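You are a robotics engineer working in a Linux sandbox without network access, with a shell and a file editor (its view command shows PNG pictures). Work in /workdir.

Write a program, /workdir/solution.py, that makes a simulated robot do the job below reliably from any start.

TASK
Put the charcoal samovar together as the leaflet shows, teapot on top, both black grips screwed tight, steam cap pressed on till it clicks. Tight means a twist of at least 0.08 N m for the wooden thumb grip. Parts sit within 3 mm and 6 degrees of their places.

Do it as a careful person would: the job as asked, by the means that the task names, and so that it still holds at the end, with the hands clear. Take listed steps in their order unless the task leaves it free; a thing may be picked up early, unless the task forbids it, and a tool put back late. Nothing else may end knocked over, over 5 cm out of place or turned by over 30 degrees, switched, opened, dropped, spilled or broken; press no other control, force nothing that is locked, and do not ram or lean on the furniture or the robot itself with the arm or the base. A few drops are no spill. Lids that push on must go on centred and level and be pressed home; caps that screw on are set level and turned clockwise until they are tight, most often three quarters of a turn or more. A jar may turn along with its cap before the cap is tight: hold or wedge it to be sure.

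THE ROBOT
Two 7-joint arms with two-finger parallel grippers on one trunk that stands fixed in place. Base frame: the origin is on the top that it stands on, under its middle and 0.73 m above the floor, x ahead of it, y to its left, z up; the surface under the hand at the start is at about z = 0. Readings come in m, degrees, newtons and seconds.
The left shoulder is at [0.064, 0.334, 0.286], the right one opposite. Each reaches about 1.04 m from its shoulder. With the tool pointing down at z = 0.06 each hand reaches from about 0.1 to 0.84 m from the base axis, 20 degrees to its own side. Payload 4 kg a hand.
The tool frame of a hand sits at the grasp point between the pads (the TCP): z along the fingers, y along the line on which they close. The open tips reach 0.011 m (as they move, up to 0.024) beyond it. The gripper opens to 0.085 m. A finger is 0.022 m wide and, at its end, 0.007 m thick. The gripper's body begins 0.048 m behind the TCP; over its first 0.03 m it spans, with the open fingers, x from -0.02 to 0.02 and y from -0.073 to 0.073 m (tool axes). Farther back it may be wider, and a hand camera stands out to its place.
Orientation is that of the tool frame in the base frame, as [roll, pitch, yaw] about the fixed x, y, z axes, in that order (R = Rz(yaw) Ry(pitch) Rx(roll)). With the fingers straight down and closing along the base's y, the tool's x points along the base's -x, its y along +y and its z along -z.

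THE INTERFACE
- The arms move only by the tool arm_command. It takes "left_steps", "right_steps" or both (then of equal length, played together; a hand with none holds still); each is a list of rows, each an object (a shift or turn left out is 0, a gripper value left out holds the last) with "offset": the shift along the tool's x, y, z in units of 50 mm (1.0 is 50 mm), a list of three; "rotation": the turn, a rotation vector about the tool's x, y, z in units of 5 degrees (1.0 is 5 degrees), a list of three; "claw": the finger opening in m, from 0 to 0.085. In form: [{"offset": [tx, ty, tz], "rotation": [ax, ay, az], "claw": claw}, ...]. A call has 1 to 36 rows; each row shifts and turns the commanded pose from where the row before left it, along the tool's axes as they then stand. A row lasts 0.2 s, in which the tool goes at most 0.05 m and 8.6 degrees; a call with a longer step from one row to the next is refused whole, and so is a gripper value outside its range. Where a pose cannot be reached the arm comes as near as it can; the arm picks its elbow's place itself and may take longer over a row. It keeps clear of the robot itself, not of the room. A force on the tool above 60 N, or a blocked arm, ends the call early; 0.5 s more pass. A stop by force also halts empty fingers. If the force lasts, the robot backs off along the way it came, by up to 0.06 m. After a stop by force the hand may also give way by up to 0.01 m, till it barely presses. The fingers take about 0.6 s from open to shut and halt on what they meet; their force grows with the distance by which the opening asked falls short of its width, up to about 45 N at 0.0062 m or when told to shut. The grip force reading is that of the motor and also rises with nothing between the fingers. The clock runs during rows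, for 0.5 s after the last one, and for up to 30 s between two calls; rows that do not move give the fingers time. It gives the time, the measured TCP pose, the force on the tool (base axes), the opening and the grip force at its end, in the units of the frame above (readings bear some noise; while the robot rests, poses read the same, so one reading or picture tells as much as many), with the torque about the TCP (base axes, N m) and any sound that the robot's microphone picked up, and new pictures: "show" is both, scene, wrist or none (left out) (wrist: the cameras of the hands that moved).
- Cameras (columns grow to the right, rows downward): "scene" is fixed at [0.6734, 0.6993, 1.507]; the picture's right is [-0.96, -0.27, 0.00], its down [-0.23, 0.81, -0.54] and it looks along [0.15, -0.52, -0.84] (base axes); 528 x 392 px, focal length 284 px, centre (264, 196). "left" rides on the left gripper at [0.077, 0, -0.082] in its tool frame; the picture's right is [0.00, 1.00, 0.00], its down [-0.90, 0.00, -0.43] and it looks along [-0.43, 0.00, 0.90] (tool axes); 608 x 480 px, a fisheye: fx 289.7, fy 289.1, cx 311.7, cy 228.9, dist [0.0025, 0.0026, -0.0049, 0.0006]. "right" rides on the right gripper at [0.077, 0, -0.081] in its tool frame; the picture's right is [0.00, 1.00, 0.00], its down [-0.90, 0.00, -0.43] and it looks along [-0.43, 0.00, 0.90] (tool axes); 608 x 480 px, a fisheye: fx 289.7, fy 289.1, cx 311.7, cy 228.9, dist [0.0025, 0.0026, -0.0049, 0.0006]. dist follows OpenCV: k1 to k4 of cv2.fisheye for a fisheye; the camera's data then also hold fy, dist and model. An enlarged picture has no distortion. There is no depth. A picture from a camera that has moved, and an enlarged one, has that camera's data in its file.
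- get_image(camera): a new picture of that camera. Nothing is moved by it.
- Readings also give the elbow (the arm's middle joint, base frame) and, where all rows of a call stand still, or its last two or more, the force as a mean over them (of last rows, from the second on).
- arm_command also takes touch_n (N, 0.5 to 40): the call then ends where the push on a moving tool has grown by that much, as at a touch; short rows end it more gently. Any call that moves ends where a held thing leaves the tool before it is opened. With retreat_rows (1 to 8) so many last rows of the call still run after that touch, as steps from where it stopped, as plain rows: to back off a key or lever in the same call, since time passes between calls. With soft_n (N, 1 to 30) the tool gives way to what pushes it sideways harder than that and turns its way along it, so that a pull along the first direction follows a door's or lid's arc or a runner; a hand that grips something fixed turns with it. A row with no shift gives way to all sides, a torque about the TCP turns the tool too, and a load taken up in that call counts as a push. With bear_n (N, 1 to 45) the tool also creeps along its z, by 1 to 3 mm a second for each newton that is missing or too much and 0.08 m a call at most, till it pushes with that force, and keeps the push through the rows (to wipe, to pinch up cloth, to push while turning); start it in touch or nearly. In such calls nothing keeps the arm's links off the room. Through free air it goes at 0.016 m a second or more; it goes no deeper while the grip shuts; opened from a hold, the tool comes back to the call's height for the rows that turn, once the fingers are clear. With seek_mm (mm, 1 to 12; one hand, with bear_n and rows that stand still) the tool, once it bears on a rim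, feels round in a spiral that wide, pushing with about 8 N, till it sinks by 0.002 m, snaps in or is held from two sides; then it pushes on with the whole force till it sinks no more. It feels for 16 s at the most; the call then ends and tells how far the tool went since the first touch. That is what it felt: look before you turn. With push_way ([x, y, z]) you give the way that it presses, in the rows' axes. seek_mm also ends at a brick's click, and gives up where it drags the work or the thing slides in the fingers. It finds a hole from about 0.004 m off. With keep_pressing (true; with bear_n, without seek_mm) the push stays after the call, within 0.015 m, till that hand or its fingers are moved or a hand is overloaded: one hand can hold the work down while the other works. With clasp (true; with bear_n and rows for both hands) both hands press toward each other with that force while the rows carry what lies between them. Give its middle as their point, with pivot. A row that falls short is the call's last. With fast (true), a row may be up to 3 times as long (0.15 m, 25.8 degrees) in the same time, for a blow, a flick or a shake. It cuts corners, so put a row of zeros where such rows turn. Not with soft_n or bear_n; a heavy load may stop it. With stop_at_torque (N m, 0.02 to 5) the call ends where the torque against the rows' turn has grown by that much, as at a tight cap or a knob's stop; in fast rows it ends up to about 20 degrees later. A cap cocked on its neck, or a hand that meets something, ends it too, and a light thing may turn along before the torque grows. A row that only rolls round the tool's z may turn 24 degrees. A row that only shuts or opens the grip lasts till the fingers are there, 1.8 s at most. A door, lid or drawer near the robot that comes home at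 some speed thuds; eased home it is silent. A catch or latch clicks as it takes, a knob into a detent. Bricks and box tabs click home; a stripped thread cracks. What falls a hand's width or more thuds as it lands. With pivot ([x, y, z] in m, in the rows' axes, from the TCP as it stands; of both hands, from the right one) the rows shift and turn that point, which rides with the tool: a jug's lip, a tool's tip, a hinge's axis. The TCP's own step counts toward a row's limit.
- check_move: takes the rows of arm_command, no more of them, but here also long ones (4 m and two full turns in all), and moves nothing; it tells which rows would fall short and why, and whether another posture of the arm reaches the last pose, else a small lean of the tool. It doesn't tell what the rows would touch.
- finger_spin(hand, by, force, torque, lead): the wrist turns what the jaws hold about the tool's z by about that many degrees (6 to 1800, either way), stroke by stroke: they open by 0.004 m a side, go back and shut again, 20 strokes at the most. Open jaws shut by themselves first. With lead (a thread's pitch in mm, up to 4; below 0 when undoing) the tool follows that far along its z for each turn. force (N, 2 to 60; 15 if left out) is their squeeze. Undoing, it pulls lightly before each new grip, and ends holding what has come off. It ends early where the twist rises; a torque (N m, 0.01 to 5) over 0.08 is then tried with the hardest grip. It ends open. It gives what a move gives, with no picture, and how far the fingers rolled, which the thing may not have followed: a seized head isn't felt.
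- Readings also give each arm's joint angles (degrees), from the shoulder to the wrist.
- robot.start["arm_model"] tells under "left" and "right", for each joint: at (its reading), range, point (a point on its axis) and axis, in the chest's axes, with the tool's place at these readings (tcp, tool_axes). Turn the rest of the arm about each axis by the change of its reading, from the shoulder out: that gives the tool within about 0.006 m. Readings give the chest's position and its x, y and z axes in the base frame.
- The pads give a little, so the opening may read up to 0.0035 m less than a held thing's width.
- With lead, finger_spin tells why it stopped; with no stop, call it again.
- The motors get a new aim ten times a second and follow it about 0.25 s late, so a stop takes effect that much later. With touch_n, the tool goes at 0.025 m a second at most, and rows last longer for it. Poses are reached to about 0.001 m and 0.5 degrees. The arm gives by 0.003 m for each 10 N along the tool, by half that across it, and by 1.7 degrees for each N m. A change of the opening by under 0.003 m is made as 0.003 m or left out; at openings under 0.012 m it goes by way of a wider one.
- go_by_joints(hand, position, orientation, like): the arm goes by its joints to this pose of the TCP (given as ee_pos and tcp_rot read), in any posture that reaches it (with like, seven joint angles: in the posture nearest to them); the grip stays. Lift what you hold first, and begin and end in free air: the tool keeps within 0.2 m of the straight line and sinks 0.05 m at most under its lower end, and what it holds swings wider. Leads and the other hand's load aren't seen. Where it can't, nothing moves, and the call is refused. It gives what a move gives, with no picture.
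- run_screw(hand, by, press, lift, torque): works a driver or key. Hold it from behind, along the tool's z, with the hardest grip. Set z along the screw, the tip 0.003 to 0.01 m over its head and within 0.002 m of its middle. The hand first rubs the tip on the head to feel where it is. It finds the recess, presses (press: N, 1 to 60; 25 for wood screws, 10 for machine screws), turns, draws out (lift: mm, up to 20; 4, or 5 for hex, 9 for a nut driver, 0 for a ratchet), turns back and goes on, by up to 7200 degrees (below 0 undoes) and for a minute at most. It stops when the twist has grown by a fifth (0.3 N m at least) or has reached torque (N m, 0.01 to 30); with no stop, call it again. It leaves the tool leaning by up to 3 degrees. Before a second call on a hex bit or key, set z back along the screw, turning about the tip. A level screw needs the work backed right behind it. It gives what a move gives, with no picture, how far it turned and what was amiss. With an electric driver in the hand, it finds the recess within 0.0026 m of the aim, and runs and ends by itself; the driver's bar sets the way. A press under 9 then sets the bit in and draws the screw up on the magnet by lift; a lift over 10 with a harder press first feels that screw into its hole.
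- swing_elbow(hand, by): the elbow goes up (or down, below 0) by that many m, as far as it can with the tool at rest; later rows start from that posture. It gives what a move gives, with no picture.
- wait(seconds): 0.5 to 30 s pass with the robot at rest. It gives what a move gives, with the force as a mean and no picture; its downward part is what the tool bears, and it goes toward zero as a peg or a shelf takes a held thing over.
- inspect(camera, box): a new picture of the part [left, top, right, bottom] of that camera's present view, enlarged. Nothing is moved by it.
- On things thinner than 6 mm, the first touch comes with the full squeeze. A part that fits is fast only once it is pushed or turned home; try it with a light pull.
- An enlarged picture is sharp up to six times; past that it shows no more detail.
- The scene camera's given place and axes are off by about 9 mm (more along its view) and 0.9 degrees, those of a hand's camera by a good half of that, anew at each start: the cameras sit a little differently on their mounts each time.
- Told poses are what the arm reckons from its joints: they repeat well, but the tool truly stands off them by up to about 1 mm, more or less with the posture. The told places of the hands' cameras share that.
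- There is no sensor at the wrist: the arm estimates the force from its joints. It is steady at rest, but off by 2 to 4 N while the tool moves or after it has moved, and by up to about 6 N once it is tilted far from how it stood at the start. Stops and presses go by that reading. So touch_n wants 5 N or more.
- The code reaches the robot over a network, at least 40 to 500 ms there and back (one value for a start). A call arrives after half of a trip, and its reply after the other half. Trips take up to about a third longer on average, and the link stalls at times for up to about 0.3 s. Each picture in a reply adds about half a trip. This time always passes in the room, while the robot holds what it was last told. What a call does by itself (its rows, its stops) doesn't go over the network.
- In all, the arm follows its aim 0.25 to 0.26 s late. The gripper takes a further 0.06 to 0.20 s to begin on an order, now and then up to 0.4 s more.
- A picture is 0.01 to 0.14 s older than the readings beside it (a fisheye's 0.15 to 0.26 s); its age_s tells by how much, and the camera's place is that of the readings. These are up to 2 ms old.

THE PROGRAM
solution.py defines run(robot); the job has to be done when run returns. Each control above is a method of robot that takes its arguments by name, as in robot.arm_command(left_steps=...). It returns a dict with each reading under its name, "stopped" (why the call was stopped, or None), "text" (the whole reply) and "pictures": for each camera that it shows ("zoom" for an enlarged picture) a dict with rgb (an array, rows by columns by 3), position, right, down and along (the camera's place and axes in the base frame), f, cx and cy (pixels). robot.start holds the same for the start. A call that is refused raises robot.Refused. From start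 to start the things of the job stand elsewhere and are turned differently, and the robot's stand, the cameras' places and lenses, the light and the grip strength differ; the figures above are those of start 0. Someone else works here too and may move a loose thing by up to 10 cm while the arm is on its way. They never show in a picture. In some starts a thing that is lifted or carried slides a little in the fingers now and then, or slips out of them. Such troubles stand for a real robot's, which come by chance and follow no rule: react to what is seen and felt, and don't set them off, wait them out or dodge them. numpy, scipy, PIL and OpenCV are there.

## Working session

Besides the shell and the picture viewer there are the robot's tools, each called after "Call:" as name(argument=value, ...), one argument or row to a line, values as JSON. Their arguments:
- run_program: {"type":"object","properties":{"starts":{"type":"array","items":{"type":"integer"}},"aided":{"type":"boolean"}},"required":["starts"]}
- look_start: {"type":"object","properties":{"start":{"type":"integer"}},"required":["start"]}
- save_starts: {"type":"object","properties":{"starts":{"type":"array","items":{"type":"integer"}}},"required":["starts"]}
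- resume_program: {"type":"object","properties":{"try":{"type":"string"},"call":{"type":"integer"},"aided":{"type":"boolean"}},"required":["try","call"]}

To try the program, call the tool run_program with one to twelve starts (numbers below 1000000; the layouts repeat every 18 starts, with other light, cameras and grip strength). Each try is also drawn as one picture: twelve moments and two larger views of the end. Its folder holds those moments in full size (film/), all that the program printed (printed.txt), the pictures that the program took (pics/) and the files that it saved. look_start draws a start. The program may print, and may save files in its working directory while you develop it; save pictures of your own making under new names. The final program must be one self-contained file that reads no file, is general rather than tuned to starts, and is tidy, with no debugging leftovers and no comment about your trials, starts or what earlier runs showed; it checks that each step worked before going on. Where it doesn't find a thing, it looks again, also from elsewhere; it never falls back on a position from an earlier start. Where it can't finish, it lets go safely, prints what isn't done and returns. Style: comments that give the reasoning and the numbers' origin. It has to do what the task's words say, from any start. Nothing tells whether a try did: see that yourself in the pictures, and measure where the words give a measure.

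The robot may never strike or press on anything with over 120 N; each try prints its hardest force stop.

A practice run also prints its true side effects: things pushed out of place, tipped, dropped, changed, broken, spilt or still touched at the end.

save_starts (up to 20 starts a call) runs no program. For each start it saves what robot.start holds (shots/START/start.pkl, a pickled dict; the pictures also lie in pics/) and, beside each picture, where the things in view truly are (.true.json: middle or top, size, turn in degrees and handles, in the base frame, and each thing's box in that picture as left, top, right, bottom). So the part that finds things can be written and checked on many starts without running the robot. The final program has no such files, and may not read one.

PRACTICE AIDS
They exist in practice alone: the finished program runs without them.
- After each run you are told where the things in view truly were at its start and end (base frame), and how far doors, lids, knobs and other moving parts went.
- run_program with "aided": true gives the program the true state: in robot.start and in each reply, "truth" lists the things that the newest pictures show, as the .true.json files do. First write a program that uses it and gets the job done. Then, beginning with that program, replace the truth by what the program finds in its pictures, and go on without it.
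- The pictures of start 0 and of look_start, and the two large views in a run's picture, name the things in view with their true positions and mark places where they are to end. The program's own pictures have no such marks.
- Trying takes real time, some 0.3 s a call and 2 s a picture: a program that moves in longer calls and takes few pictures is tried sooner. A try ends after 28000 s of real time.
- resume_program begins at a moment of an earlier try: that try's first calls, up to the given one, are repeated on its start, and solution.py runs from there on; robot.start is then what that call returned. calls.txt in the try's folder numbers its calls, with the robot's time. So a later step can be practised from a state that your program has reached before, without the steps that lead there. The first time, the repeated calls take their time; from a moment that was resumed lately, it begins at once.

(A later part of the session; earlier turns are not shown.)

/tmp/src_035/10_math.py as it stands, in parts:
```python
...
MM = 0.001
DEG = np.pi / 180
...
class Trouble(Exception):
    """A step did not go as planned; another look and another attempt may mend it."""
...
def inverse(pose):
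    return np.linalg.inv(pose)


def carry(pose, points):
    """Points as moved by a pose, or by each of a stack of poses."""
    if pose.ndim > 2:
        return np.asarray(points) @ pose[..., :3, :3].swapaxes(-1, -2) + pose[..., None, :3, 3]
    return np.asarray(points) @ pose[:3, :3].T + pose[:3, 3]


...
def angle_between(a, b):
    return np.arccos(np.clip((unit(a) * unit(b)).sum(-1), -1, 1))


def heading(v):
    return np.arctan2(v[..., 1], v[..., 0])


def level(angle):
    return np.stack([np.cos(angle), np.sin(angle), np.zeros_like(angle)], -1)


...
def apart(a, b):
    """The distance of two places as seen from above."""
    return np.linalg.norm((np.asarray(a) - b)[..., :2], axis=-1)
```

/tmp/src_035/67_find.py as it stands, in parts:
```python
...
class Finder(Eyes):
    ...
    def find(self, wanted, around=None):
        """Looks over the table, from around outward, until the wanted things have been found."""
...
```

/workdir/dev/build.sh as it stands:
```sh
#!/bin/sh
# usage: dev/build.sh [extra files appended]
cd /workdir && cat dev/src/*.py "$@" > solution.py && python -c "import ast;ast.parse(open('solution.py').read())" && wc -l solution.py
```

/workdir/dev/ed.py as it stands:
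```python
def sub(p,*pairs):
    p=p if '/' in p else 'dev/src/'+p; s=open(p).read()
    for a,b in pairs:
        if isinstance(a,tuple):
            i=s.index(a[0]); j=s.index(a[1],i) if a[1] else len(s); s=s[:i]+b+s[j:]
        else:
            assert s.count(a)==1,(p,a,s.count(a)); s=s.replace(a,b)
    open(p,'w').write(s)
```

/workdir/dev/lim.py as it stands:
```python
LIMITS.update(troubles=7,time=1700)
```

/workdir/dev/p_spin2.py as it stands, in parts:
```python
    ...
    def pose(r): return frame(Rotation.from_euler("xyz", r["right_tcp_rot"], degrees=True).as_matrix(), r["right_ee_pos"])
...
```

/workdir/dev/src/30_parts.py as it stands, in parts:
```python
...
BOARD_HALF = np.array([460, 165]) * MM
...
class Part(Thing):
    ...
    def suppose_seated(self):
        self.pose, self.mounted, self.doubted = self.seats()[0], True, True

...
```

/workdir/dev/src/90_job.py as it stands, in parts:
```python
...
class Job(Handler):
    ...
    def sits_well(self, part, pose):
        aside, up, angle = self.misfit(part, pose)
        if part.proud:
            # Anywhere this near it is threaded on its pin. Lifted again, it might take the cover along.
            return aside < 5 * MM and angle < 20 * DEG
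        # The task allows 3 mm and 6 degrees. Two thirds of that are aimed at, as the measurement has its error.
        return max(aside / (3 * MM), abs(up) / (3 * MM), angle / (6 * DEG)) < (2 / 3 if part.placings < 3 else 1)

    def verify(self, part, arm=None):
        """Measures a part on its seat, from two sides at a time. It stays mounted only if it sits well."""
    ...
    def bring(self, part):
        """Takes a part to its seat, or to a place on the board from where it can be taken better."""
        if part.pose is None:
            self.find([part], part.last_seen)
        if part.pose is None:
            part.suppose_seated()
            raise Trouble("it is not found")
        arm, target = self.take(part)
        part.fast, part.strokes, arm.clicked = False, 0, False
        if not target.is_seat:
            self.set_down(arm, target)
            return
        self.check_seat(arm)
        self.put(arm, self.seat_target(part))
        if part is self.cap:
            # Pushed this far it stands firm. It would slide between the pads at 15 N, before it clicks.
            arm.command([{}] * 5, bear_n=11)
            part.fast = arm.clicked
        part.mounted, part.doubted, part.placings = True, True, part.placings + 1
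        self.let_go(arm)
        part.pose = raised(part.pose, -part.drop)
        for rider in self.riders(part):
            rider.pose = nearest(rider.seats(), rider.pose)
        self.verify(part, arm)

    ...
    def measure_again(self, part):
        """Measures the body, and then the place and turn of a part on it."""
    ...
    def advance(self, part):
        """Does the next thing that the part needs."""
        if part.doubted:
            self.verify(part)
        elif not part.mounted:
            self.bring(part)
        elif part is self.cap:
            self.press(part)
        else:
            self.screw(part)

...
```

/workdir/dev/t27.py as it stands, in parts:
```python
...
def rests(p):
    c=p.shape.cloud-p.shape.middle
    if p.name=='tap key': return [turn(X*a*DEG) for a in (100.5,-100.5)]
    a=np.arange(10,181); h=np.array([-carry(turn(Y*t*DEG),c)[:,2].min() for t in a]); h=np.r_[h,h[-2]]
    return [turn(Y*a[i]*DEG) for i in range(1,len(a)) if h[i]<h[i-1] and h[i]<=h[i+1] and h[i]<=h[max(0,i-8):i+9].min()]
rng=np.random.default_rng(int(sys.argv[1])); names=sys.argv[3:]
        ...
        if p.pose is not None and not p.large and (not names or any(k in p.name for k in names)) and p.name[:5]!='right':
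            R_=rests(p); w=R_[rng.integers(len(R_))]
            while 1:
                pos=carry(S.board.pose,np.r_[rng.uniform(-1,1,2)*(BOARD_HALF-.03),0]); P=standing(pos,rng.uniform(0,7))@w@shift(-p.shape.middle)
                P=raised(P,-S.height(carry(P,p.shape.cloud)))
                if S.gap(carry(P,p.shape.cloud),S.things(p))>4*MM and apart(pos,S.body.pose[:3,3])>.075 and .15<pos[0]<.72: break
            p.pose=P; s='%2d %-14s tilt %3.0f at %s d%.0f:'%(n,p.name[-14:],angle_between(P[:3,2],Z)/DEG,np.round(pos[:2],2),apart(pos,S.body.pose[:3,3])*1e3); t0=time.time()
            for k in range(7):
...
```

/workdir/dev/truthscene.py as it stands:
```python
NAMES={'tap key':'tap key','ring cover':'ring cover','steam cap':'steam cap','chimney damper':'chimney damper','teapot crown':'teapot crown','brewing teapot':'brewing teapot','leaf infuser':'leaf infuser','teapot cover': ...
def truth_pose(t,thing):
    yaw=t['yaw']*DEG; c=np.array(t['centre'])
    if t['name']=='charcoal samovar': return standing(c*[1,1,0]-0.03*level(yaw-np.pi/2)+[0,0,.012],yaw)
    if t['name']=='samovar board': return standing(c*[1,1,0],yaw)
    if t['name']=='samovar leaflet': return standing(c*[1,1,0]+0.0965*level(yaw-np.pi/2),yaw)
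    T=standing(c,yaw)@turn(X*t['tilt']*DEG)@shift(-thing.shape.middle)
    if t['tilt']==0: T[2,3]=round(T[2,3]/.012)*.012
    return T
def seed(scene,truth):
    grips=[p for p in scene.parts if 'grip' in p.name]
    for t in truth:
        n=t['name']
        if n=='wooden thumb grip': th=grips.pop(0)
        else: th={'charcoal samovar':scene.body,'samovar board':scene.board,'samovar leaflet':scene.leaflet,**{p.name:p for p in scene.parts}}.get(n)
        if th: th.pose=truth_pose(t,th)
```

```bash
cd /workdir && python - <<'E'
exec(open('dev/ed.py').read())
sub('90_job.py',
("return aside < 5 * MM and angle < 20 * DEG","return aside < 8 * MM and angle < 20 * DEG"),
("""            self.find([part], part.last_seen)
        if part.pose is None:
            part.suppose_seated()
            raise Trouble("it is not found")
""","""            self.find([part], part.last_seen)
            if part.pose is None or self.sits_well(part, part.pose):
                part.suppose_seated()
                raise Trouble("it is not found anywhere else, so it is looked for on its seat")
"""),
("""        if part.doubted:
            self.verify(part)
""","""        if part.doubted:
            if part.host is self.cover:
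                self.measure_again(self.cover)  # it may have turned, and the part with it
            self.verify(part)
"""))
s=open('dev/t27.py').read()
s=s.replace("R_=rests(p); w=R_[rng.integers(len(R_))]","R_=rests(p); w=R_[rng.integers(len(R_))] if p.name=='tap key' or rng.random()<.5 else np.eye(4)")
s=s.replace("pos=carry(S.board.pose,np.r_[rng.uniform(-1,1,2)*(BOARD_HALF-.03),0]);","pos=S.body.pose[:3,3]*(1,1,0)+rng.uniform(.06,.135)*level(rng.uniform(0,7));")
s=s.replace(">4*MM and apart(pos,S.body.pose[:3,3])>.075 and",">1*MM and")
s=s.replace("at %s d%.0f:'%(n,p.name[-14:],angle_between(P[:3,2],Z)/DEG,np.round(pos[:2],2),","b%4.0f a%4.0f d%3.0f:'%(n,p.name[-14:],angle_between(P[:3,2],Z)/DEG,heading(carry(inverse(S.body.pose),pos))/DEG,heading(pos-S.body.pose[:3,3])/DEG,")
open('dev/t28.py','w').write(s)
E
export OMP_NUM_THREADS=1; (timeout 500 python dev/t28.py 1 5 > /tmp/a1.txt 2>&1 &  timeout 500 python dev/t28.py 2 5 > /tmp/a2.txt 2>&1; wait); cat /tmp/a1.txt /tmp/a2.txt | sort -t d -k9 | awk '{print}' | cut -c1-150
```

```text
 2 chimney damper tilt 180 b-125 a 100 d107: l40>35 w37 c6.2[134] r34>41 w37 c6.4[65] r37>30 w14 c3.9 SEAT 4s
 2 eft thumb grip tilt 180 b  44 a -91 d129: r40>35 w23 c4.2[77] r47>30 w23 c4.5 SEAT 1s
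 2 leaf infuser   tilt  82 b -33 a-168 d 99: l42>33 w51 c5.5[0] r0>0 w51 c4.2 SEAT 4s
 2 steam cap      tilt 135 b 161 a  26 d117: l45>30 w16 c4.0[90] l20>55 w16 c5.7[0] r0>0 w16 c2.3 SEAT 2s
 2 tap key        tilt 100 b-172 a  53 d 85: l51>50 w35 c8.6[0] r0>0 w4 c1.8 SEAT 0s
 2 teapot cover   tilt 139 b -74 a 151 d 96: NO GRASP 12s
 2 teapot crown   tilt 180 b  98 a -37 d103: r30>45 w58 c3.7[80] r24>55 w58 c4.1[0] r0>0 w58 c1.0 SEAT 2s
 4 chimney damper tilt   0 b  43 a -96 d 92: r30>30 w14 c4.5 SEAT 2s
 4 eft thumb grip tilt   0 b-123 a  98 d134: r0>0 w23 c1.9 SEAT 1s
 4 leaf infuser   tilt   0 b-110 a 111 d 94: l40>40 w51 c7.4[0] r0>0 w51 c4.2 SEAT 11s
 4 steam cap      tilt  90 b -23 a-162 d107: NO GRASP 4s
 4 tap key        tilt 100 b  19 a-120 d 92: NO GRASP 0s
 4 teapot cover   tilt   0 b -75 a 146 d117: l20>20 w14 c3.0 SEAT 2s
 4 teapot crown   tilt   0 b-157 a  64 d106: r30>30 w58 c2.9 SEAT 1s
 5 chimney damper tilt   0 b 146 a -82 d107: l20>20 w14 c3.5 SEAT 1s
 5 chimney damper tilt   0 b-106 a  26 d122: r40>40 w14 c5.0[0] r0>0 w14 c1.6 SEAT 5s
 5 eft thumb grip tilt   0 b -25 a 107 d133: l40>40 w23 c5.1[0] r0>0 w23 c1.6 SEAT 3s
 5 eft thumb grip tilt 180 b  71 a-157 d 70: NO GRASP 7s
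 5 leaf infuser   tilt 180 b  70 a-158 d 89: l40>35 w42 c5.2[82] l42>33 w51 c5.3[0] l0>0 w51 c4.2 SEAT 5s
 5 leaf infuser   tilt 180 b-102 a  30 d 81: NO GRASP 16s
 5 steam cap      tilt   0 b-126 a   6 d 97: NO GRASP 5s
 5 steam cap      tilt  90 b  79 a-149 d118: l15>45 w16 c4.0[90] r20>55 w16 c4.5[0] r0>0 w16 c2.1 SEAT 3s
 5 tap key        tilt 100 b  69 a-159 d112: NO GRASP 0s
 5 tap key        tilt 100 b-107 a  25 d103: NO GRASP 0s
 5 teapot cover   tilt   0 b -26 a 106 d115: l30>30 w14 c3.2 SEAT 2s
 5 teapot cover   tilt   0 b 121 a-107 d120: l10>10 w14 c2.0 SEAT 1s
 5 teapot crown   tilt  80 b  10 a 142 d 95: NO GRASP 9s
 5 teapot crown   tilt  80 b  12 a 144 d117: NO GRASP 9s
 6 chimney damper tilt  65 b-114 a -68 d 89: r46>20 w14 c4.5 SEAT 1s
 6 eft thumb grip tilt 180 b-121 a -75 d 93: r50>25 w23 c4.5[77] r47>30 w23 c4.5 SEAT 1s
 6 leaf infuser   tilt  82 b   6 a  52 d118: l59>73 w42 c10.6[82] r42>33 w51 c5.3[0] r0>0 w51 c4.2 SEAT 10s
 6 steam cap      tilt  90 b -80 a -34 d 69: NO GRASP 3s
 6 tap key        tilt 100 b  94 a 140 d123: l50>50 w35 c8.5[100] l51>50 w35 c8.2[0] r0>0 w4 c1.9 SEAT 1s
 6 teapot cover   tilt   0 b-142 a -96 d124: r10>10 w14 c2.0 SEAT 1s
 6 teapot crown   tilt   0 b  78 a 124 d101: r20>20 w58 c2.0 SEAT 1s
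 7 chimney damper tilt   0 b  -7 a-148 d118: l60>60 w14 c7.9[0] r0>0 w14 c1.7 SEAT 5s
 7 eft thumb grip tilt   0 b  99 a -42 d 89: r30>30 w23 c3.3 SEAT 1s
 7 leaf infuser   tilt 180 b 100 a -41 d132: r40>35 w42 c4.7[82] r42>33 w51 c5.3[0] r0>0 w51 c4.2 SEAT 2s
 7 steam cap      tilt 135 b 171 a  30 d 79: NO GRASP 7s
 7 tap key        tilt 100 b-168 a  51 d 96: NO GRASP 0s
 7 teapot cover   tilt 180 b 155 a  14 d105: r30>45 w51 c7.3[139] r31>46 w51 c6.6[0] r0>0 w14 c1.5 SEAT 4s
 7 teapot crown   tilt 180 b-161 a  58 d 98: l50>25 w58 c3.9[80] l50>30 w58 c3.9 SEAT 1s
 8 chimney damper tilt 134 b-108 a  26 d134: r36>41 w37 c6.7[65] r35>30 w14 c3.5 SEAT 1s
 8 eft thumb grip tilt   0 b  -2 a 132 d100: NO GRASP 6s
 8 leaf infuser   tilt   0 b 104 a-122 d124: l10>10 w51 c3.3[0] l0>0 w51 c4.2 SEAT 9s
 8 steam cap      tilt  90 b 167 a -59 d 80: NO GRASP 4s
 8 tap key        tilt 100 b -76 a  58 d131: r41>60 w35 c9.1[0] r0>0 w4 c1.8 SEAT 1s
 8 teapot cover   tilt   0 b -57 a  77 d119: r10>10 w14 c2.0 SEAT 1s
 8 teapot crown   tilt   0 b-126 a   8 d106: r20>20 w58 c1.9 SEAT 1s
10 chimney damper tilt  65 b-175 a-111 d 79: NO GRASP 11s
10 eft thumb grip tilt 180 b  83 a 147 d 89: r20>55 w23 c6.4[77] r27>48 w23 c4.2[0] r0>0 w23 c1.9 SEAT 4s
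10 leaf infuser   tilt 180 b  52 a 116 d101: r40>35 w42 c5.0[82] r12>63 w42 c5.9[0] r0>0 w51 c4.2 SEAT 4s
10 steam cap      tilt 180 b-115 a -51 d102: r40>35 w16 c3.9[90] r40>35 w16 c3.9[0] r0>0 w16 c2.0 SEAT 2s
10 tap key        tilt 100 b -59 a   5 d119: l31>70 w35 c8.8[0] r0>0 w4 c1.9 SEAT 0s
10 teapot cover   tilt   0 b -29 a  35 d112: l20>20 w14 c3.0 SEAT 1s
10 teapot crown   tilt 180 b 155 a-141 d122: l40>35 w58 c3.6[80] r50>30 w58 c3.9 SEAT 1s
11 chimney damper tilt   0 b  -4 a 127 d 88: r50>50 w37 c8.7[0] l0>0 w14 c1.7 SEAT 7s
11 eft thumb grip tilt   0 b-105 a  26 d120: r20>20 w23 c2.5 SEAT 1s
11 leaf infuser   tilt 180 b 175 a -54 d 79: r60>15 w42 c6.7[82] l36>53 w51 c7.3[0] l0>0 w51 c4.2 SEAT 7s
11 steam cap      tilt   0 b-136 a  -5 d122: r10>10 w16 c2.4 SEAT 1s
11 tap key        tilt 100 b  58 a-171 d126: l51>50 w35 c8.5[0] r0>0 w4 c1.9 SEAT 1s
11 teapot cover   tilt 180 b -87 a  44 d 88: l70>5 w51 c8.8[139] l39>36 w51 c6.1[0] l0>0 w14 c1.4 SEAT 4s
11 teapot crown   tilt   0 b 160 a -69 d 89: r40>40 w58 c4.1[0] r0>0 w58 c1.0 SEAT 3s
15 chimney damper tilt   0 b  -4 a-153 d 90: l60>60 w14 c7.9[0] r0>0 w14 c1.5 SEAT 6s
15 eft thumb grip tilt   0 b  43 a-106 d 92: l30>30 w23 c3.9 SEAT 1s
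15 leaf infuser   tilt 180 b  26 a-123 d133: r40>35 w42 c4.8[82] r32>43 w51 c5.3[0] r0>0 w51 c4.2 SEAT 2s
15 steam cap      tilt 135 b 100 a -49 d127: r30>65 w16 c7.0[90] r40>35 w16 c3.9[0] r0>0 w16 c2.1 SEAT 3s
15 tap key        tilt 100 b  81 a -68 d105: r31>70 w35 c9.5[0] r0>0 w4 c1.8 SEAT 1s
15 teapot cover   tilt 180 b 165 a  16 d 98: l50>25 w51 c7.1[139] r39>36 w51 c6.0[0] r0>0 w14 c1.4 SEAT 4s
15 teapot crown   tilt   0 b  -1 a-150 d 85: l50>50 w58 c6.0[0] r0>0 w58 c1.0 SEAT 3s
```

```bash
cd /workdir && dev/build.sh dev/truthscene.py dev/hooks.py dev/lim.py
```

```text
2182 solution.py
```

Call:
run_program(
  starts=[17,1,12,10],
  aided=true,
)

```text
start 17: the program ran to its end; ended at 1290 s after 659 calls; force stops 0; side effects: none; picture: runs/040_start17/film.png
truly, at the start (base frame, m): charcoal samovar middle [0.436, -0.06, 0.112], turned 133.0 degrees; tap key middle [0.606, 0.065, 0.03], turned -91.0 degrees; ring cover middle [0.563, -0.229, 0.025], turned -124.0 degrees; chimney damper middle [0.696, -0.419, 0.025], turned -90.0 degrees; teapot crown middle [0.47, 0.151, 0.035], turned 147.0 degrees; brewing teapot middle [0.283, 0.09, 0.045], turned 169.0 degrees; leaf infuser middle [0.329, 0.32, 0.031], turned -119.0 degrees; teapot cover middle [0.365, 0.229, 0.027], turned 166.0 degrees; wooden thumb grip middle [0.792, -0.163, 0.025], turned -136.0 degrees; wooden thumb grip middle [0.54, -0.416, 0.013], turned 88.0 degrees; steam cap middle [0.684, -0.196, 0.021], turned -138.0 degrees; samovar leaflet middle [0.397, -0.509, 0.133], turned 151.0 degrees; samovar board middle [0.461, -0.036, 0.018], turned 133.0 degrees
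truly, at the end (base frame, m): charcoal samovar middle [0.436, -0.06, 0.112], turned 133.0 degrees; tap key middle [0.486, -0.013, 0.12], turned -46.0 degrees; ring cover middle [0.413, -0.081, 0.184], turned 138.0 degrees; teapot crown middle [0.414, -0.08, 0.22], turned 146.0 degrees; brewing teapot middle [0.415, -0.08, 0.27], turned 134.0 degrees; leaf infuser middle [0.415, -0.08, 0.285], turned -120.0 degrees; teapot cover middle [0.415, -0.081, 0.311], turned 149.0 degrees; wooden thumb grip middle [0.373, -0.044, 0.196], turned -162.0 degrees; wooden thumb grip middle [0.454, -0.118, 0.196], turned -89.0 degrees; steam cap middle [0.45, -0.04, 0.192], turned -136.0 degrees; samovar leaflet middle [0.397, -0.509, 0.133], turned 151.0 degrees
['The samovar is put together.', 'END t1289 cpu 179']

start 1: the program ran to its end; ended at 926 s after 540 calls; force stops 0; side effects: none; picture: runs/040_start1/film.png
truly, at the start (base frame, m): charcoal samovar middle [0.404, -0.016, 0.112], turned -127.0 degrees; tap key middle [0.714, -0.054, 0.042], turned -102.0 degrees; ring cover middle [0.573, -0.245, 0.025], turned -143.0 degrees; chimney damper middle [0.627, -0.055, 0.025], turned -20.0 degrees; teapot crown middle [0.6, 0.12, 0.035], turned 171.0 degrees; brewing teapot middle [0.29, 0.17, 0.045], turned 30.0 degrees; leaf infuser middle [0.226, 0.398, 0.025], turned -34.0 degrees; teapot cover middle [0.207, 0.28, 0.027], turned 86.0 degrees; wooden thumb grip middle [0.798, -0.317, 0.025], turned -160.0 degrees; wooden thumb grip middle [0.764, -0.367, 0.025], turned -82.0 degrees; steam cap middle [0.683, -0.287, 0.021], turned 18.0 degrees; samovar leaflet middle [0.439, -0.441, 0.133], turned 133.0 degrees; samovar board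 middle [0.494, -0.002, 0.018], turned 132.0 degrees
truly, at the end (base frame, m): charcoal samovar middle [0.408, -0.014, 0.112], turned -129.0 degrees; tap key middle [0.355, 0.029, 0.12], turned -130.0 degrees; ring cover middle [0.433, -0.032, 0.184], turned -129.0 degrees; teapot crown middle [0.433, -0.033, 0.22], turned 162.0 degrees; brewing teapot middle [0.433, -0.032, 0.27], turned -129.0 degrees; leaf infuser middle [0.433, -0.033, 0.285], turned -27.0 degrees; teapot cover middle [0.432, -0.033, 0.311], turned 93.0 degrees; wooden thumb grip middle [0.467, 0.01, 0.196], turned -153.0 degrees; wooden thumb grip middle [0.398, -0.075, 0.196], turned -91.0 degrees; steam cap middle [0.39, 0.002, 0.192], turned 23.0 degrees; samovar leaflet middle [0.439, -0.441, 0.133], turned 133.0 degrees
['The samovar is put together.', 'END t926 cpu 141']

start 12: the program ran to its end; ended at 1402 s after 644 calls; force stops 0; side effects: none; picture: runs/040_start12/film.png
truly, at the start (base frame, m): charcoal samovar middle [0.453, -0.073, 0.112], turned -135.0 degrees; tap key middle [0.703, -0.086, 0.042], turned 49.0 degrees; ring cover middle [0.609, -0.271, 0.025], turned 130.0 degrees; chimney damper middle [0.655, -0.486, 0.019], turned 109.0 degrees; teapot crown middle [0.619, 0.007, 0.035], turned 47.0 degrees; brewing teapot middle [0.381, 0.154, 0.045], turned 138.0 degrees; leaf infuser middle [0.169, 0.347, 0.025], turned -33.0 degrees; teapot cover middle [0.233, 0.161, 0.027], turned 115.0 degrees; wooden thumb grip middle [0.755, -0.261, 0.025], turned -41.0 degrees; wooden thumb grip middle [0.656, -0.143, 0.025], turned 44.0 degrees; steam cap middle [0.793, -0.239, 0.021], turned 148.0 degrees; samovar board middle [0.456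, -0.039, 0.018], turned 135.0 degrees
truly, at the end (base frame, m): charcoal samovar middle [0.451, -0.072, 0.112], turned -134.0 degrees; tap key middle [0.403, -0.024, 0.12], turned 46.0 degrees; ring cover middle [0.473, -0.093, 0.184], turned -134.0 degrees; teapot crown middle [0.474, -0.094, 0.22], turned 45.0 degrees; brewing teapot middle [0.474, -0.094, 0.27], turned -135.0 degrees; leaf infuser middle [0.475, -0.094, 0.285], turned -33.0 degrees; teapot cover middle [0.474, -0.094, 0.311], turned 115.0 degrees; wooden thumb grip middle [0.511, -0.054, 0.196], turned -37.0 degrees; wooden thumb grip middle [0.434, -0.132, 0.196], turned 73.0 degrees; steam cap middle [0.434, -0.055, 0.192], turned 150.0 degrees; samovar leaflet middle [0.472, -0.543, 0.133], turned 138.0 degrees
['The samovar is put together.', 'END t1402 cpu 173']

start 10: the program ran to its end; ended at 915 s after 546 calls; force stops 0; side effects: none; picture: runs/040_start10/film.png
truly, at the start (base frame, m): charcoal samovar middle [0.457, -0.019, 0.112], turned 64.0 degrees; tap key middle [0.533, -0.318, 0.042], turned 127.0 degrees; ring cover middle [0.63, -0.217, 0.025], turned 33.0 degrees; chimney damper middle [0.684, -0.425, 0.025], turned 31.0 degrees; teapot crown middle [0.156, 0.204, 0.035], turned -14.0 degrees; brewing teapot middle [0.254, 0.076, 0.045], turned -152.0 degrees; leaf infuser middle [0.347, 0.177, 0.031], turned 87.0 degrees; teapot cover middle [0.384, 0.261, 0.027], turned -147.0 degrees; wooden thumb grip middle [0.735, -0.295, 0.025], turned -111.0 degrees; wooden thumb grip middle [0.804, -0.311, 0.025], turned -142.0 degrees; steam cap middle [0.78, -0.39, 0.009], turned -86.0 degrees; samovar board middle [0.457, -0.031,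 0.018], turned 136.0 degrees; samovar leaflet middle [0.454, -0.541, 0.133], turned 147.0 degrees
truly, at the end (base frame, m): charcoal samovar middle [0.457, -0.019, 0.112], turned 64.0 degrees; tap key middle [0.519, -0.049, 0.12], turned -116.0 degrees; ring cover middle [0.429, -0.007, 0.184], turned 65.0 degrees; teapot crown middle [0.43, -0.006, 0.22], turned -9.0 degrees; brewing teapot middle [0.43, -0.007, 0.27], turned 64.0 degrees; leaf infuser middle [0.429, -0.006, 0.285], turned 92.0 degrees; teapot cover middle [0.43, -0.006, 0.311], turned -142.0 degrees; wooden thumb grip middle [0.406, -0.057, 0.196], turned -121.0 degrees; wooden thumb grip middle [0.453, 0.043, 0.196], turned -106.0 degrees; steam cap middle [0.479, -0.03, 0.192], turned 139.0 degrees; samovar leaflet middle [0.454, -0.541, 0.133], turned 147.0 degrees
['The samovar is put together.', 'END t915 cpu 135']
```

```bash
cd /workdir && sh dev/lg.sh 040
```

```text
== /workdir/runs/040_start1/log.txt
t90 bearings, fix ['[-1.7 -5.5  2.4] [-0.2  0.2  0.2]', '[ 0.1  0.5 -2.7] [-0.2 -0.2 -0.1]'] ['[ 0.3 -1.   0. ] [0.  0.  0.4]', '[-1. -1.  0.] [ 0.   0.  -0.2]']
  t136 032_spot FOUND ing teapot 0.59 305 TRUE [ 0. -1. -6.] tilt 2/0 dyaw 0
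  t136 033_spot FOUND af infuser 0.82 1181 TRUE [-0.  1. -0.] tilt 26/26
t160 tap key right cost 2.61 w 4 lean 10 tip [ 1. -0. 51.] seat
    t 174.9 right STOP stopped in row 5 (right hand): the held thing left the tool; the commanded pose is now the [] F [1.4, 1.0, 0.1] op 0.0
tap key: the right arm was stopped (stopped in row 5 (right hand): the held thing left the tool; the commanded pose is now the measured one)
    key aside 375.4 up -78.0 ang 25.5 due 375.4
t189 tap key right cost 2.62 w 4 lean 10 tip [ 1. -0. 51.] seat
    key aside 0.4 up -0.5 ang 0.1 due 0.4
t229 ring cover right cost 1.41 w 50 lean 0 tip [ 0.  0. 14.] seat
    cover aside 1.0 up 0.0 ang 0.2 due 1.0
t268 left thumb grip right cost 1.74 w 23 lean 10 tip [ 1.  0. 12.] seat
    grip aside 0.1 up 3.1 ang 0.5 due 1.3
    t 393.0 right STOP twist ['fingers rolled: 32.0'] F [0.1, 0.1, 0.6] op 0.0344
t405 right thumb grip right cost 1.63 w 23 lean 10 tip [ 1.  1. 12.] seat
    grip aside 0.5 up 2.6 ang 0.9 due 4.0
    t 522.9 right STOP  ['fingers rolled: 90.0'] F [-2.1, 0.2, 1.1] op 0.0344
    t 538.1 right STOP twist ['fingers rolled: 2.0'] F [1.2, -0.1, 0.8] op 0.0344
t549 steam cap right cost 2.01 w 16 lean 0 tip [-0. -0.  3.] seat
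    cap aside 0.4 up 1.6 ang 0.2 due 1.9
    t 609.3 right STOP  ['heard: snap'] F [-6.4, -6.6, 29.7] op 0.0
    cover aside 0.8 up -0.4 ang 3.9 due 0.8
  102_tap_key sh 0.48 len 718 d [-0.3  1.1 -0. ] [0.  0.  1.3] TRUE [-0.  1. -0.] tilt 0/0 dyaw 180
t656 chimney damper right cost 1.52 w 14 lean 0 tip [-0.  0. 14.] seat
    damper aside 0.9 up -0.2 ang 0.1 due 0.9
t694 teapot crown left cost 1.05 w 58 lean 0 tip [-0. -0. 34.] seat
    crown aside 1.3 up 0.9 ang 0.6 due 1.3
t737 brewing teapot left cost 1.22 w 10 lean 2 tip [-60.   0.  19.] seat
t741 brewing teapot left cost 1.15 w 10 lean 10 tip [-61.   0.  19.] seat
  132_held_brewing_teapot sh 0.23 len 475 d [-1.9 -1.2  3.2] [ 0.7 -4.  -0.1] TRUE [2. 1. 2.] tilt 4/9 dyaw -1
  LOAD MOVED [-4.7  0.1 -8.4] [-0.2  8.5  0.3]  TRUE [ 0. -0. -0.] tilt 8/9 dyaw -0
    teapot aside 1.1 up -0.2 ang 0.6 due 0.1
t784 leaf infuser left cost 4.16 w 51 lean 28 tip [-1. -1. 32.] REST
  137_examine_leaf_infuser anew 0.86 1743 d [-0.5 -0.2 -0. ] [ 0.5  0.5 -0. ] TRUE [ 0.  1. -0.] tilt 25/25
t816 leaf infuser left cost 4.34 w 51 lean 0 tip [-0. -0. 32.] seat
    infuser aside 0.9 up 0.6 ang 0.1 due 0.8
t856 teapot cover right cost 1.53 w 14 lean 0 tip [-0. -0. 18.] seat
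    cover aside 0.4 up 0.6 ang 0.1 due 0.4
  161_tap_key sh 0.48 len 583 d [-0.  -0.8  0. ] [0. 0. 0.] TRUE [ 0.  1. -0.] tilt 0/0 dyaw 180
The samovar is put together.
END t926 cpu 141
empty spots 0
== /workdir/runs/040_start10/log.txt
t86 bearings, fix ['[ 4.  -0.7  0.4] [-0.1  0.1 -0.4]', '[ 0.2 -3.8  0.2] [-0.3 -0.   0.2]'] ['[1.5 0.2 0. ] [0.  0.  0.3]', '[ 0.5 -1.1  0. ] [ 0.   0.  -0.1]']
  t91 020_spot FOUND steam cap 0.79 286 | apot crown 0.43 147 TRUE [-0.  0. -0.] tilt 180/180
t154 tap key right cost 1.82 w 4 lean 0 tip [ 0.  0. 51.] seat
    key aside 0.1 up -1.2 ang 0.2 due 0.1
t193 ring cover right cost 1.37 w 50 lean 0 tip [-0.  0. 14.] seat
    cover aside 0.5 up -0.2 ang 0.1 due 0.5
t229 left thumb grip right cost 1.87 w 23 lean 0 tip [-0.  0. 11.] seat
    grip aside 0.2 up 1.7 ang 0.1 due 0.2
    t 350.8 right STOP twist ['fingers rolled: 63.0'] F [1.1, 0.0, -0.4] op 0.0343
t364 right thumb grip right cost 2.27 w 23 lean 10 tip [ 1. -0. 12.] seat
  067_examine_right_thumb_grip anew 0.76 834 d [0.5 0.9 0. ] [0. 0. 0.] TRUE [ 401. -255. -171.] tilt 0/0
    grip aside 0.8 up 1.9 ang 0.4 due 1.3
    t 488.0 right STOP twist ['fingers rolled: 42.0'] F [-0.1, -0.4, -1.5] op 0.0343
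t500 steam cap right cost 3.78 w 16 lean 40 tip [-0. -1.  8.] REST
  081_examine_steam_cap anew 0.82 816 d [ 1.4 -1.2 -1.3] [-11.9   9.   -1.5] TRUE [-0.  1.  0.] tilt 90/90
t530 steam cap right cost 3.80 w 16 lean 40 tip [1. 1. 4.] REST
  082_examine_steam_cap anew 0.84 477 d [ 0.3 -0.2 -0.6] [ 0.1 -0.   0. ] TRUE [-0.  1. -0.] tilt 90/90
t559 steam cap right cost 1.90 w 16 lean 0 tip [0. 0. 3.] seat
    cap aside 0.3 up 1.0 ang 1.0 due 1.5
    t 616.4 right STOP  ['heard: snap'] F [-4.5, -7.1, 24.2] op 0.0
    cover aside 1.1 up -0.3 ang 3.4 due 1.1
t660 chimney damper right cost 1.54 w 14 lean 0 tip [-0. -0. 14.] seat
chimney damper: the fingers did not close on it
t681 chimney damper right cost 1.57 w 14 lean 0 tip [-0. -0. 14.] seat
  108_examine_chimney_damper anew 0.00 -0 GONE
chimney damper: it is no longer where it was
    damper aside 418.3 up -192.0 ang 0.1 due 418.3
t695 chimney damper right cost 1.49 w 14 lean 0 tip [-0.  0. 14.] seat
    damper aside 0.8 up 0.1 ang 0.4 due 0.8
t732 teapot crown right cost 1.00 w 58 lean 0 tip [-0. -0. 34.] seat
  elbow right [ 0.26 -0.09  0.56] -> [ 0.16 -0.08  0.61] lean 0
    crown aside 0.6 up -0.1 ang 0.2 due 0.6
t770 brewing teapot left cost 1.31 w 10 lean 0 tip [-60.   0.  19.] seat
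    teapot aside 0.9 up 0.5 ang 0.3 due 0.8
t816 leaf infuser left cost 4.15 w 51 lean 0 tip [ 0.  0. 32.] seat
    infuser aside 0.7 up 0.6 ang 0.1 due 0.7
t857 teapot cover left cost 1.38 w 14 lean 0 tip [-0.  0. 18.] seat
    cover aside 0.6 up 0.3 ang 0.2 due 1.0
  161_tap_key sh 0.42 len 515 d [0.5 0.1 0. ] [0.  0.  0.1] TRUE [ 0.  1. -0.] tilt 0/0 dyaw 1
The samovar is put together.
END t915 cpu 135
empty spots 2
== /workdir/runs/040_start12/log.txt
t108 bearings, fix ['[ 3.1  0.5 -0.5] [-0.6 -0.7  0.4]', '[-2.8  2.9 -2.3] [0.3 0.2 0. ]'] ['[ 0.3 -0.2  0. ] [0. 0. 0.]']
  t120 020_spot FOUND af infuser 0.85 1081 | peg 0.45 69 TRUE [-1.  1. -0.] tilt 26/26
  t164 026_spot FOUND ney damper 0.67 402 TRUE [ 0. -1. -0.] tilt 44/44
t164 tap key right cost 1.90 w 4 lean 0 tip [-0.  0. 51.] seat
  037_tap_key sh 0.40 len 817 d [-0.4 -0.3  0.1] [-0.2 -0.1 -0.2] TRUE [ 0. -1. -0.] tilt 0/0 dyaw -0
    key aside 0.5 up 0.1 ang 0.4 due 0.5
t240 ring cover right cost 1.39 w 50 lean 0 tip [ 0.  0. 14.] seat
  LOAD MOVED [ 0.1  0.1 -3.4] [0.1 0.1 0.7]  TRUE [ 0. -1. -0.] tilt 0/0 dyaw -3
    cover aside 0.5 up 0.2 ang 3.6 due 0.5
t292 left thumb grip right cost 1.63 w 23 lean 0 tip [-0. -0. 11.] seat
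    grip aside 0.6 up 3.0 ang 0.3 due 2.7
    t 444.6 right STOP twist ['fingers rolled: 63.0'] F [1.8, 0.8, 1.0] op 0.0345
left thumb grip: the samovar has shifted under the hand
    t 488.2 right STOP twist ['fingers rolled: 2.0'] F [1.3, -0.1, -0.3] op 0.0345
t504 right thumb grip right cost 1.42 w 23 lean 0 tip [-0. -0. 11.] seat
  sink True [0.2 0.3 7.3] F [1.8, 1.1, 2.4] op 22.7
  sink True [0.3 0.1 7.5] F [2.1, 0.6, 2.9] op 22.7
  sink True [-0.2  0.1  7.6] F [1.8, 1.0, 1.7] op 22.7
  sink True [0.2 0.2 7.6] F [2.1, 0.5, 1.5] op 22.7
  sink True [ 0.  -0.3  7.5] F [3.0, 0.7, 2.9] op 22.7
  sink True [0.5 0.6 7.5] F [2.4, -1.1, 2.0] op 22.7
right thumb grip: it does not go in
t613 right thumb grip right cost 1.41 w 23 lean 0 tip [-0.  0. 11.] seat
  sink True [0.6 0.6 6.6] F [2.3, -0.1, 1.1] op 22.4
    grip aside 0.8 up 1.9 ang 0.3 due 4.5
    t 772.8 right STOP twist ['fingers rolled: 41.0'] F [1.6, 2.0, 2.7] op 0.0345
t789 steam cap right cost 2.25 w 16 lean 10 tip [ 0. -0.  5.] seat
    cap aside 0.6 up 1.1 ang 0.2 due 0.9
    t 863.4 right STOP  ['heard: snap'] F [-0.8, -3.3, 19.2] op 0.0
    cover aside 0.6 up -0.3 ang 4.7 due 0.6
    cover aside 0.6 up 0.0 ang 3.6 due 0.6
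t931 chimney damper right cost 2.64 w 14 lean 14 tip [-7. -7. 19.] seat
  114_examine_chimney_damper anew 0.71 969 d [-0.1 -0.2  0.1] [-1.3  1.6  0. ] TRUE [-0. -1. -0.] tilt 42/42
    t 954.6 right STOP stopped in row 5 (right hand): the held thing left the tool; the commanded pose is now the [] F [0.7, -1.2, 2.2] op 0.0
chimney damper: the right arm was stopped (stopped in row 5 (right hand): the held thing left the tool; the commanded pose is now the measured one)
  t972 118_spot FOUND ney damper 0.69 552 TRUE [ 1. -0. -0.] tilt 49/49
    damper aside 393.1 up -193.2 ang 48.8 due 393.1
t972 chimney damper right cost 2.71 w 14 lean 19 tip [-7. -7. 19.] seat
  119_examine_chimney_damper anew 0.74 1049 d [ 0.1  0.1 -0.1] [ 0.  -0.2 -0. ] TRUE [ 1. -0. -0.] tilt 49/49
    damper aside 0.6 up 0.2 ang 0.2 due 0.6
t1017 teapot crown right cost 1.05 w 58 lean 0 tip [-0.  0. 34.] seat
    t 1043.2 right STOP stopped in row 4 (right hand): the held thing left the tool; the commanded pose is now the [] F [3.5, 0.3, 0.6] op 0.0
teapot crown: the right arm was stopped (stopped in row 4 (right hand): the held thing left the tool; the commanded pose is now the measured one)
    crown aside 173.7 up -185.0 ang 0.0 due 173.7
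t1060 teapot crown right cost 1.06 w 58 lean 0 tip [-0. -0. 34.] seat
    crown aside 0.5 up 0.2 ang 0.3 due 0.5
t1111 brewing teapot right cost 2.17 w 10 lean 10 tip [-61.   0.  19.] seat
  LOAD MOVED [-2.4  0.4 -4.2] [-0.   4.3  0.4]  TRUE [ 0. -1. -0.] tilt 4/5 dyaw -0
brewing teapot: the hand cannot bring it to its place as it is held
t1178 brewing teapot right cost 2.18 w 10 lean 10 tip [-61.   0.  19.] seat
    teapot aside 0.6 up 0.2 ang 0.4 due 0.2
t1227 leaf infuser right cost 4.85 w 51 lean 16 tip [-2.  1. 33.] REST
  163_examine_leaf_infuser anew 0.82 1464 d [-0.2 -0.5 -0.2] [0.5 0.5 0. ] TRUE [-1. -1. -0.] tilt 26/26
  sink False [-0.1  1.3 -0. ] F [4.3, -0.8, 5.5] op 50.8
t1268 leaf infuser right cost 4.05 w 51 lean 0 tip [-0. -0. 32.] seat
    infuser aside 0.7 up 0.3 ang 0.1 due 1.0
t1320 teapot cover right cost 1.43 w 14 lean 0 tip [ 0. -0. 18.] seat
  elbow right [ 0.23 -0.15  0.63] -> [ 0.2  -0.14  0.63] lean 1
    cover aside 0.2 up 0.4 ang 0.0 due 0.8
The samovar is put together.
END t1402 cpu 173
empty spots 2
== /workdir/runs/040_start17/log.txt
t102 bearings, fix ['[-0.1  1.6 12. ] [-0.3  0.3 -0.2]', '[-6.7 -2.6  0. ] [-0.5 -0.4  0.2]'] ['[-0.1  0.4  0. ] [0.  0.  0.4]', '[-0.6 -1.3  0. ] [0.  0.  0.1]']
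  t108 022_spot FOUND thumb grip 0.76 341 | thumb grip 0.76 341 TRUE [ 1.  0. -0.] tilt 180/180
t287 tap key right cost 1.79 w 4 lean 0 tip [-0.  0. 51.] seat
    key aside 0.3 up -0.1 ang 0.4 due 0.3
t330 ring cover right cost 1.36 w 50 lean 0 tip [ 0.  0. 14.] seat
    cover aside 0.0 up -0.4 ang 0.4 due 0.0
t380 left thumb grip right cost 4.21 w 23 lean 40 tip [ 5. -3. 15.] REST
  087_examine_left_thumb_grip anew 0.74 712 d [ 0.5  0.3 -0. ] [0. 0. 0.] TRUE [ 0.  1. -0.] tilt 180/180
  090_examine_left_thumb_grip anew 0.72 622 d [ 2.2 -1.4 -3.2] [ -7.9 -11.9   2.6] TRUE [ 0. -0. -0.] tilt 91/90
t416 left thumb grip right cost 6.97 w 23 lean 61 tip [-4.  4.  9.] seat
  elbow right [ 0.41 -0.12  0.38] -> [ 0.43 -0.18  0.42] lean 54
  091_examine_left_thumb_grip anew 0.75 598 d [ 0.8  1.  -0. ] [0.7 1.  0. ] TRUE [-1.  0. -0.] tilt 92/90
  LOAD MOVED [ 1.8 -1.1  0.3] [-1.  -1.3 -0.1]  TRUE [-1. -0. -2.] tilt 90/90
    grip aside 0.6 up 1.9 ang 0.2 due 1.1
    t 569.1 right STOP twist ['fingers rolled: 42.0'] F [0.1, 2.9, 0.4] op 0.0348
t584 right thumb grip right cost 1.70 w 23 lean 10 tip [ 1.  0. 12.] seat
  103_examine_right_thumb_grip anew 0.74 796 d [0.2 0.2 0. ] [-0.  0.  0.] TRUE [ 341.  -41. -171.] tilt 0/0
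    grip aside 0.8 up 2.6 ang 1.1 due 0.6
    t 723.5 right STOP  ['fingers rolled: 90.0'] F [0.4, -0.4, 0.1] op 0.0348
    t 739.4 right STOP twist ['fingers rolled: 2.0'] F [1.5, 0.7, 1.0] op 0.0348
t754 steam cap right cost 1.99 w 16 lean 0 tip [-0. -0.  3.] seat
    cap aside 0.5 up 1.6 ang 0.2 due 0.9
    t 819.9 right STOP  ['heard: snap'] F [-1.2, 0.0, 19.8] op 0.0
    cover aside 0.4 up 0.0 ang 4.6 due 0.4
    cover aside 0.5 up -0.1 ang 4.9 due 0.5
    cover aside 0.2 up -0.1 ang 4.9 due 0.2
    cover aside 0.2 up -0.1 ang 4.9 due 0.2
steam cap: it sits 0.2 mm aside, -0.1 mm high and 5 degrees askew
t854 ring cover right cost 1.85 w 50 lean 0 tip [ 0.  0. 14.] seat
    cover aside 0.3 up -0.1 ang 9.9 due 0.3
    cover aside 0.4 up -0.0 ang 6.1 due 0.4
    cover aside 0.5 up -0.3 ang 6.3 due 0.5
    cover aside 0.5 up -0.3 ang 6.3 due 0.5
steam cap: it sits 0.5 mm aside, -0.3 mm high and 6 degrees askew
t913 ring cover right cost 1.81 w 50 lean 0 tip [-0.  0. 14.] seat
t917 ring cover right cost 1.79 w 50 lean 0 tip [-0.  0. 14.] seat
    cover aside 0.6 up 0.1 ang 6.1 due 0.6
    cover aside 0.7 up -0.0 ang 4.8 due 0.7
    cover aside 0.7 up -0.0 ang 0.2 due 0.7
t1019 chimney damper right cost 1.56 w 14 lean 0 tip [-0. -0. 14.] seat
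  180_samovar_body sh 0.48 len 1013 d [-0.3 -0.1 -0. ] [0.  0.  0.1] TRUE [-0.9 -0.2] 1
    damper aside 0.5 up -0.0 ang 0.2 due 0.5
t1064 teapot crown right cost 1.01 w 58 lean 0 tip [-0. -0. 34.] seat
  sink False [-0.1  1.3  0.2] F [-1.3, 0.2, 6.0] op 58.0
    crown aside 0.5 up 0.3 ang 0.3 due 0.5
t1110 brewing teapot right cost 1.32 w 10 lean 10 tip [-61.   0.  19.] seat
  elbow right [ 0.32 -0.21  0.6 ] -> [ 0.18 -0.16  0.65] lean 9
    teapot aside 1.5 up -0.3 ang 0.5 due 1.6
t1163 leaf infuser left cost 4.32 w 51 lean 0 tip [-0.  0. 32.] seat
    infuser aside 0.5 up -0.0 ang 0.0 due 1.7
t1216 teapot cover left cost 1.39 w 14 lean 0 tip [-0. -0. 18.] seat
    cover aside 0.7 up -0.1 ang 0.1 due 1.6
The samovar is put together.
END t1289 cpu 179
empty spots 26
```

```bash
cd /workdir; awk '/t754 .*PLAN/,/PLAN chimney/' runs/040_start17/log.txt | grep -v "samovar_body" | cut -c1-150 | tail -75
```

```text
t754 cpu 110 PLAN steam cap right cost 1.99 w 16 lean 0 tip [-0. -0.  3.] seat
  115_examine_steam_cap anew 0.82 668 d [-0.3 -0.4  0. ] [0. 0. 0.] TRUE [-0.  1. -0.] tilt 0/0
  sink False [-0.1 -0.2  0.1] F [0.8, 1.1, 1.1] op 29.5
  116_held_steam_cap sh 0.69 len 560 d [0.5 0.2 0.3] [-0.1  0.4  0. ] TRUE [ 0.  1. -1.] tilt 0/0
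  119_ring_cover sh 0.70 len 2010 d [-0.2 -0.3  0. ] [ 0.   0.  -0.6] TRUE [-0. -0.  0.] tilt 0/0 dyaw 0
  121_held_steam_cap sh 0.77 len 631 d [ 0.2 -0.  -0.2] [-0.  -0.1  0. ] TRUE [0. 0. 1.] tilt 0/0
  sink True [-0.1  0.4  1.4] F [-0.5, 0.6, 4.1] op 16.0
  122_steam_cap sh 0.59 len 1113 d [ 0.2 -0.6  0.3] [0.  0.3 0. ] TRUE [-0.  1.  0.] tilt 0/0
  MISFIT steam cap aside 0.5 up 1.6 ang 0.2 due 0.9
t798 call 386 ADVANCE steam cap
  sink True [-0.5 -0.1 -0. ] F [-0.2, 1.7, 1.9] op 0.0
    t 819.9 right STOP  ['heard: snap'] F [-1.2, 0.0, 19.8] op 0.0
  125_ring_cover sh 0.73 len 3483 d [-0.1  0.   0. ] [ 0.  0. -0.] TRUE [-0. -0.  0.] tilt 0/0 dyaw 1
  127_ring_cover sh 0.68 len 2626 d [-0.3 -0.4  0. ] [-0.1 -0.2  0.2] TRUE [ 0. -0.  0.] tilt 0/0 dyaw -4
  MISFIT ring cover aside 0.4 up 0.0 ang 4.6 due 0.4
  129_ring_cover sh 0.64 len 2452 d [-0.4 -0.2 -0.1] [-0.2  0.  -0.9] TRUE [ 0. -0.  0.] tilt 0/0 dyaw 5
  MISFIT ring cover aside 0.5 up -0.1 ang 4.9 due 0.5
  131_ring_cover sh 0.76 len 2777 d [ 0.1  0.1 -0.1] [-0.  -0.1  0. ] TRUE [-0. -0.  0.] tilt 0/0 dyaw -4
  MISFIT ring cover aside 0.2 up -0.1 ang 4.9 due 0.2
  MISFIT ring cover aside 0.2 up -0.1 ang 4.9 due 0.2
steam cap: it sits 0.2 mm aside, -0.1 mm high and 5 degrees askew
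t854 call 417 ADVANCE ring cover
t854 cpu 122 PLAN ring cover right cost 1.85 w 50 lean 0 tip [ 0.  0. 14.] seat
  134_examine_ring_cover anew 0.00 -0 d [ 0.3 -0.1 -0.4] [-0.   0.  -1.1] TRUE [-0. -0. -0.] tilt 0/0 dyaw -5
  sink False [ 0.5 -0.6 -0.4] F [0.4, 1.8, 2.0] op 64.5
  136_held_ring_cover sh 0.61 len 1011 d [-0.4  0.5  0.1] [-0.   0.3  0.5] TRUE [0. 1. 0.] tilt 0/0 dyaw -6
  143_held_ring_cover sh 0.62 len 1020 d [ 0.  0. -0.] [-0.1 -0.  -0. ] TRUE [-0. -0.  0.] tilt 0/0 dyaw -5
  sink False [-0.3  0.7  0.1] F [1.5, 2.3, 1.9] op 49.5
  144_ring_cover sh 0.69 len 2687 d [-0.8  0.1 -0.1] [0.  0.2 1.4] TRUE [0. 1. 0.] tilt 0/0 dyaw 5
  MISFIT ring cover aside 0.3 up -0.1 ang 9.9 due 0.3
  146_ring_cover sh 0.76 len 3026 d [-0.7 -0.  -0.1] [ 0.1  0.2 -0.8] TRUE [0. 1. 0.] tilt 0/0 dyaw 1
  MISFIT ring cover aside 0.4 up -0.0 ang 6.1 due 0.4
  148_ring_cover sh 0.75 len 3139 d [-0.8 -0.1 -0.3] [-0.   0.1 -1.5] TRUE [1. 1. 0.] tilt 0/0 dyaw 1
  MISFIT ring cover aside 0.5 up -0.3 ang 6.3 due 0.5
  MISFIT ring cover aside 0.5 up -0.3 ang 6.3 due 0.5
steam cap: it sits 0.5 mm aside, -0.3 mm high and 6 degrees askew
t913 call 453 ADVANCE ring cover
t913 cpu 128 PLAN ring cover right cost 1.81 w 50 lean 0 tip [-0.  0. 14.] seat
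  151_examine_ring_cover anew 0.00 -0 d [-0.   0.2  0.3] [ 0.3 -0.1  5.6] TRUE [1. 1. 0.] tilt 0/0 dyaw 6
t917 cpu 129 PLAN ring cover right cost 1.79 w 50 lean 0 tip [-0.  0. 14.] seat
  152_examine_ring_cover anew 0.00 -0 d [-0.  -0.1  0. ] [-0.2  0.   0.2] TRUE [1. 1. 0.] tilt 0/0 dyaw 7
  sink False [ 0.1 -0.5  0. ] F [0.8, 1.5, 1.7] op 64.5
  154_held_ring_cover sh 0.65 len 1055 d [ 0.4 -0.1  0. ] [ 0.1  0.1 -0.7] TRUE [0. 0. 0.] tilt 0/0 dyaw 7
  160_held_ring_cover sh 0.69 len 1121 d [-0.  0.  0.] [-0.  -0.1 -0.3] TRUE [ 0.  0. -0.] tilt 0/0 dyaw 7
  sink False [ 0.4  0.2 -0.2] F [1.0, 1.7, 1.2] op 49.5
  161_ring_cover sh 0.75 len 2518 d [-0.5  0.1  0.3] [0.1 0.1 0.6] TRUE [0. 0. 0.] tilt 0/0 dyaw 1
  MISFIT ring cover aside 0.6 up 0.1 ang 6.1 due 0.6
  163_ring_cover sh 0.79 len 2738 d [-0.6  0.1  0.2] [0.1 0.  0.7] TRUE [0. 0. 0.] tilt 0/0 dyaw 3
  MISFIT ring cover aside 0.7 up -0.0 ang 4.8 due 0.7
  166_ring_cover sh 0.71 len 3392 d [-0.   0.1 -0. ] [ 0.   0.  -0.1] TRUE [ 0. -0.  0.] tilt 0/0 dyaw -5
  sink False [ 0.4 -0.3  0.1] F [1.3, 0.0, 2.2] op 64.5
  169_ring_cover sh 0.70 len 3320 d [ 0.1  0.1 -0. ] [ 0.   0.  -0.1] TRUE [1. 0. 0.] tilt 0/0 dyaw -5
  171_ring_cover sh 0.76 len 2804 d [-0.2 -0.  -0. ] [-0.1  0.   0.1] TRUE [ 1. -0.  0.] tilt 0/0 dyaw -4
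  MISFIT ring cover aside 0.7 up -0.0 ang 0.2 due 0.7
  174_tap_key sh 0.56 len 854 d [-0.5  0.5  0. ] [ 0.  0. -0.] TRUE [-0.  1. -0.] tilt 0/0 dyaw -180
t1019 call 518 ADVANCE chimney damper
t1019 cpu 141 PLAN chimney damper right cost 1.56 w 14 lean 0 tip [-0. -0. 14.] seat
```

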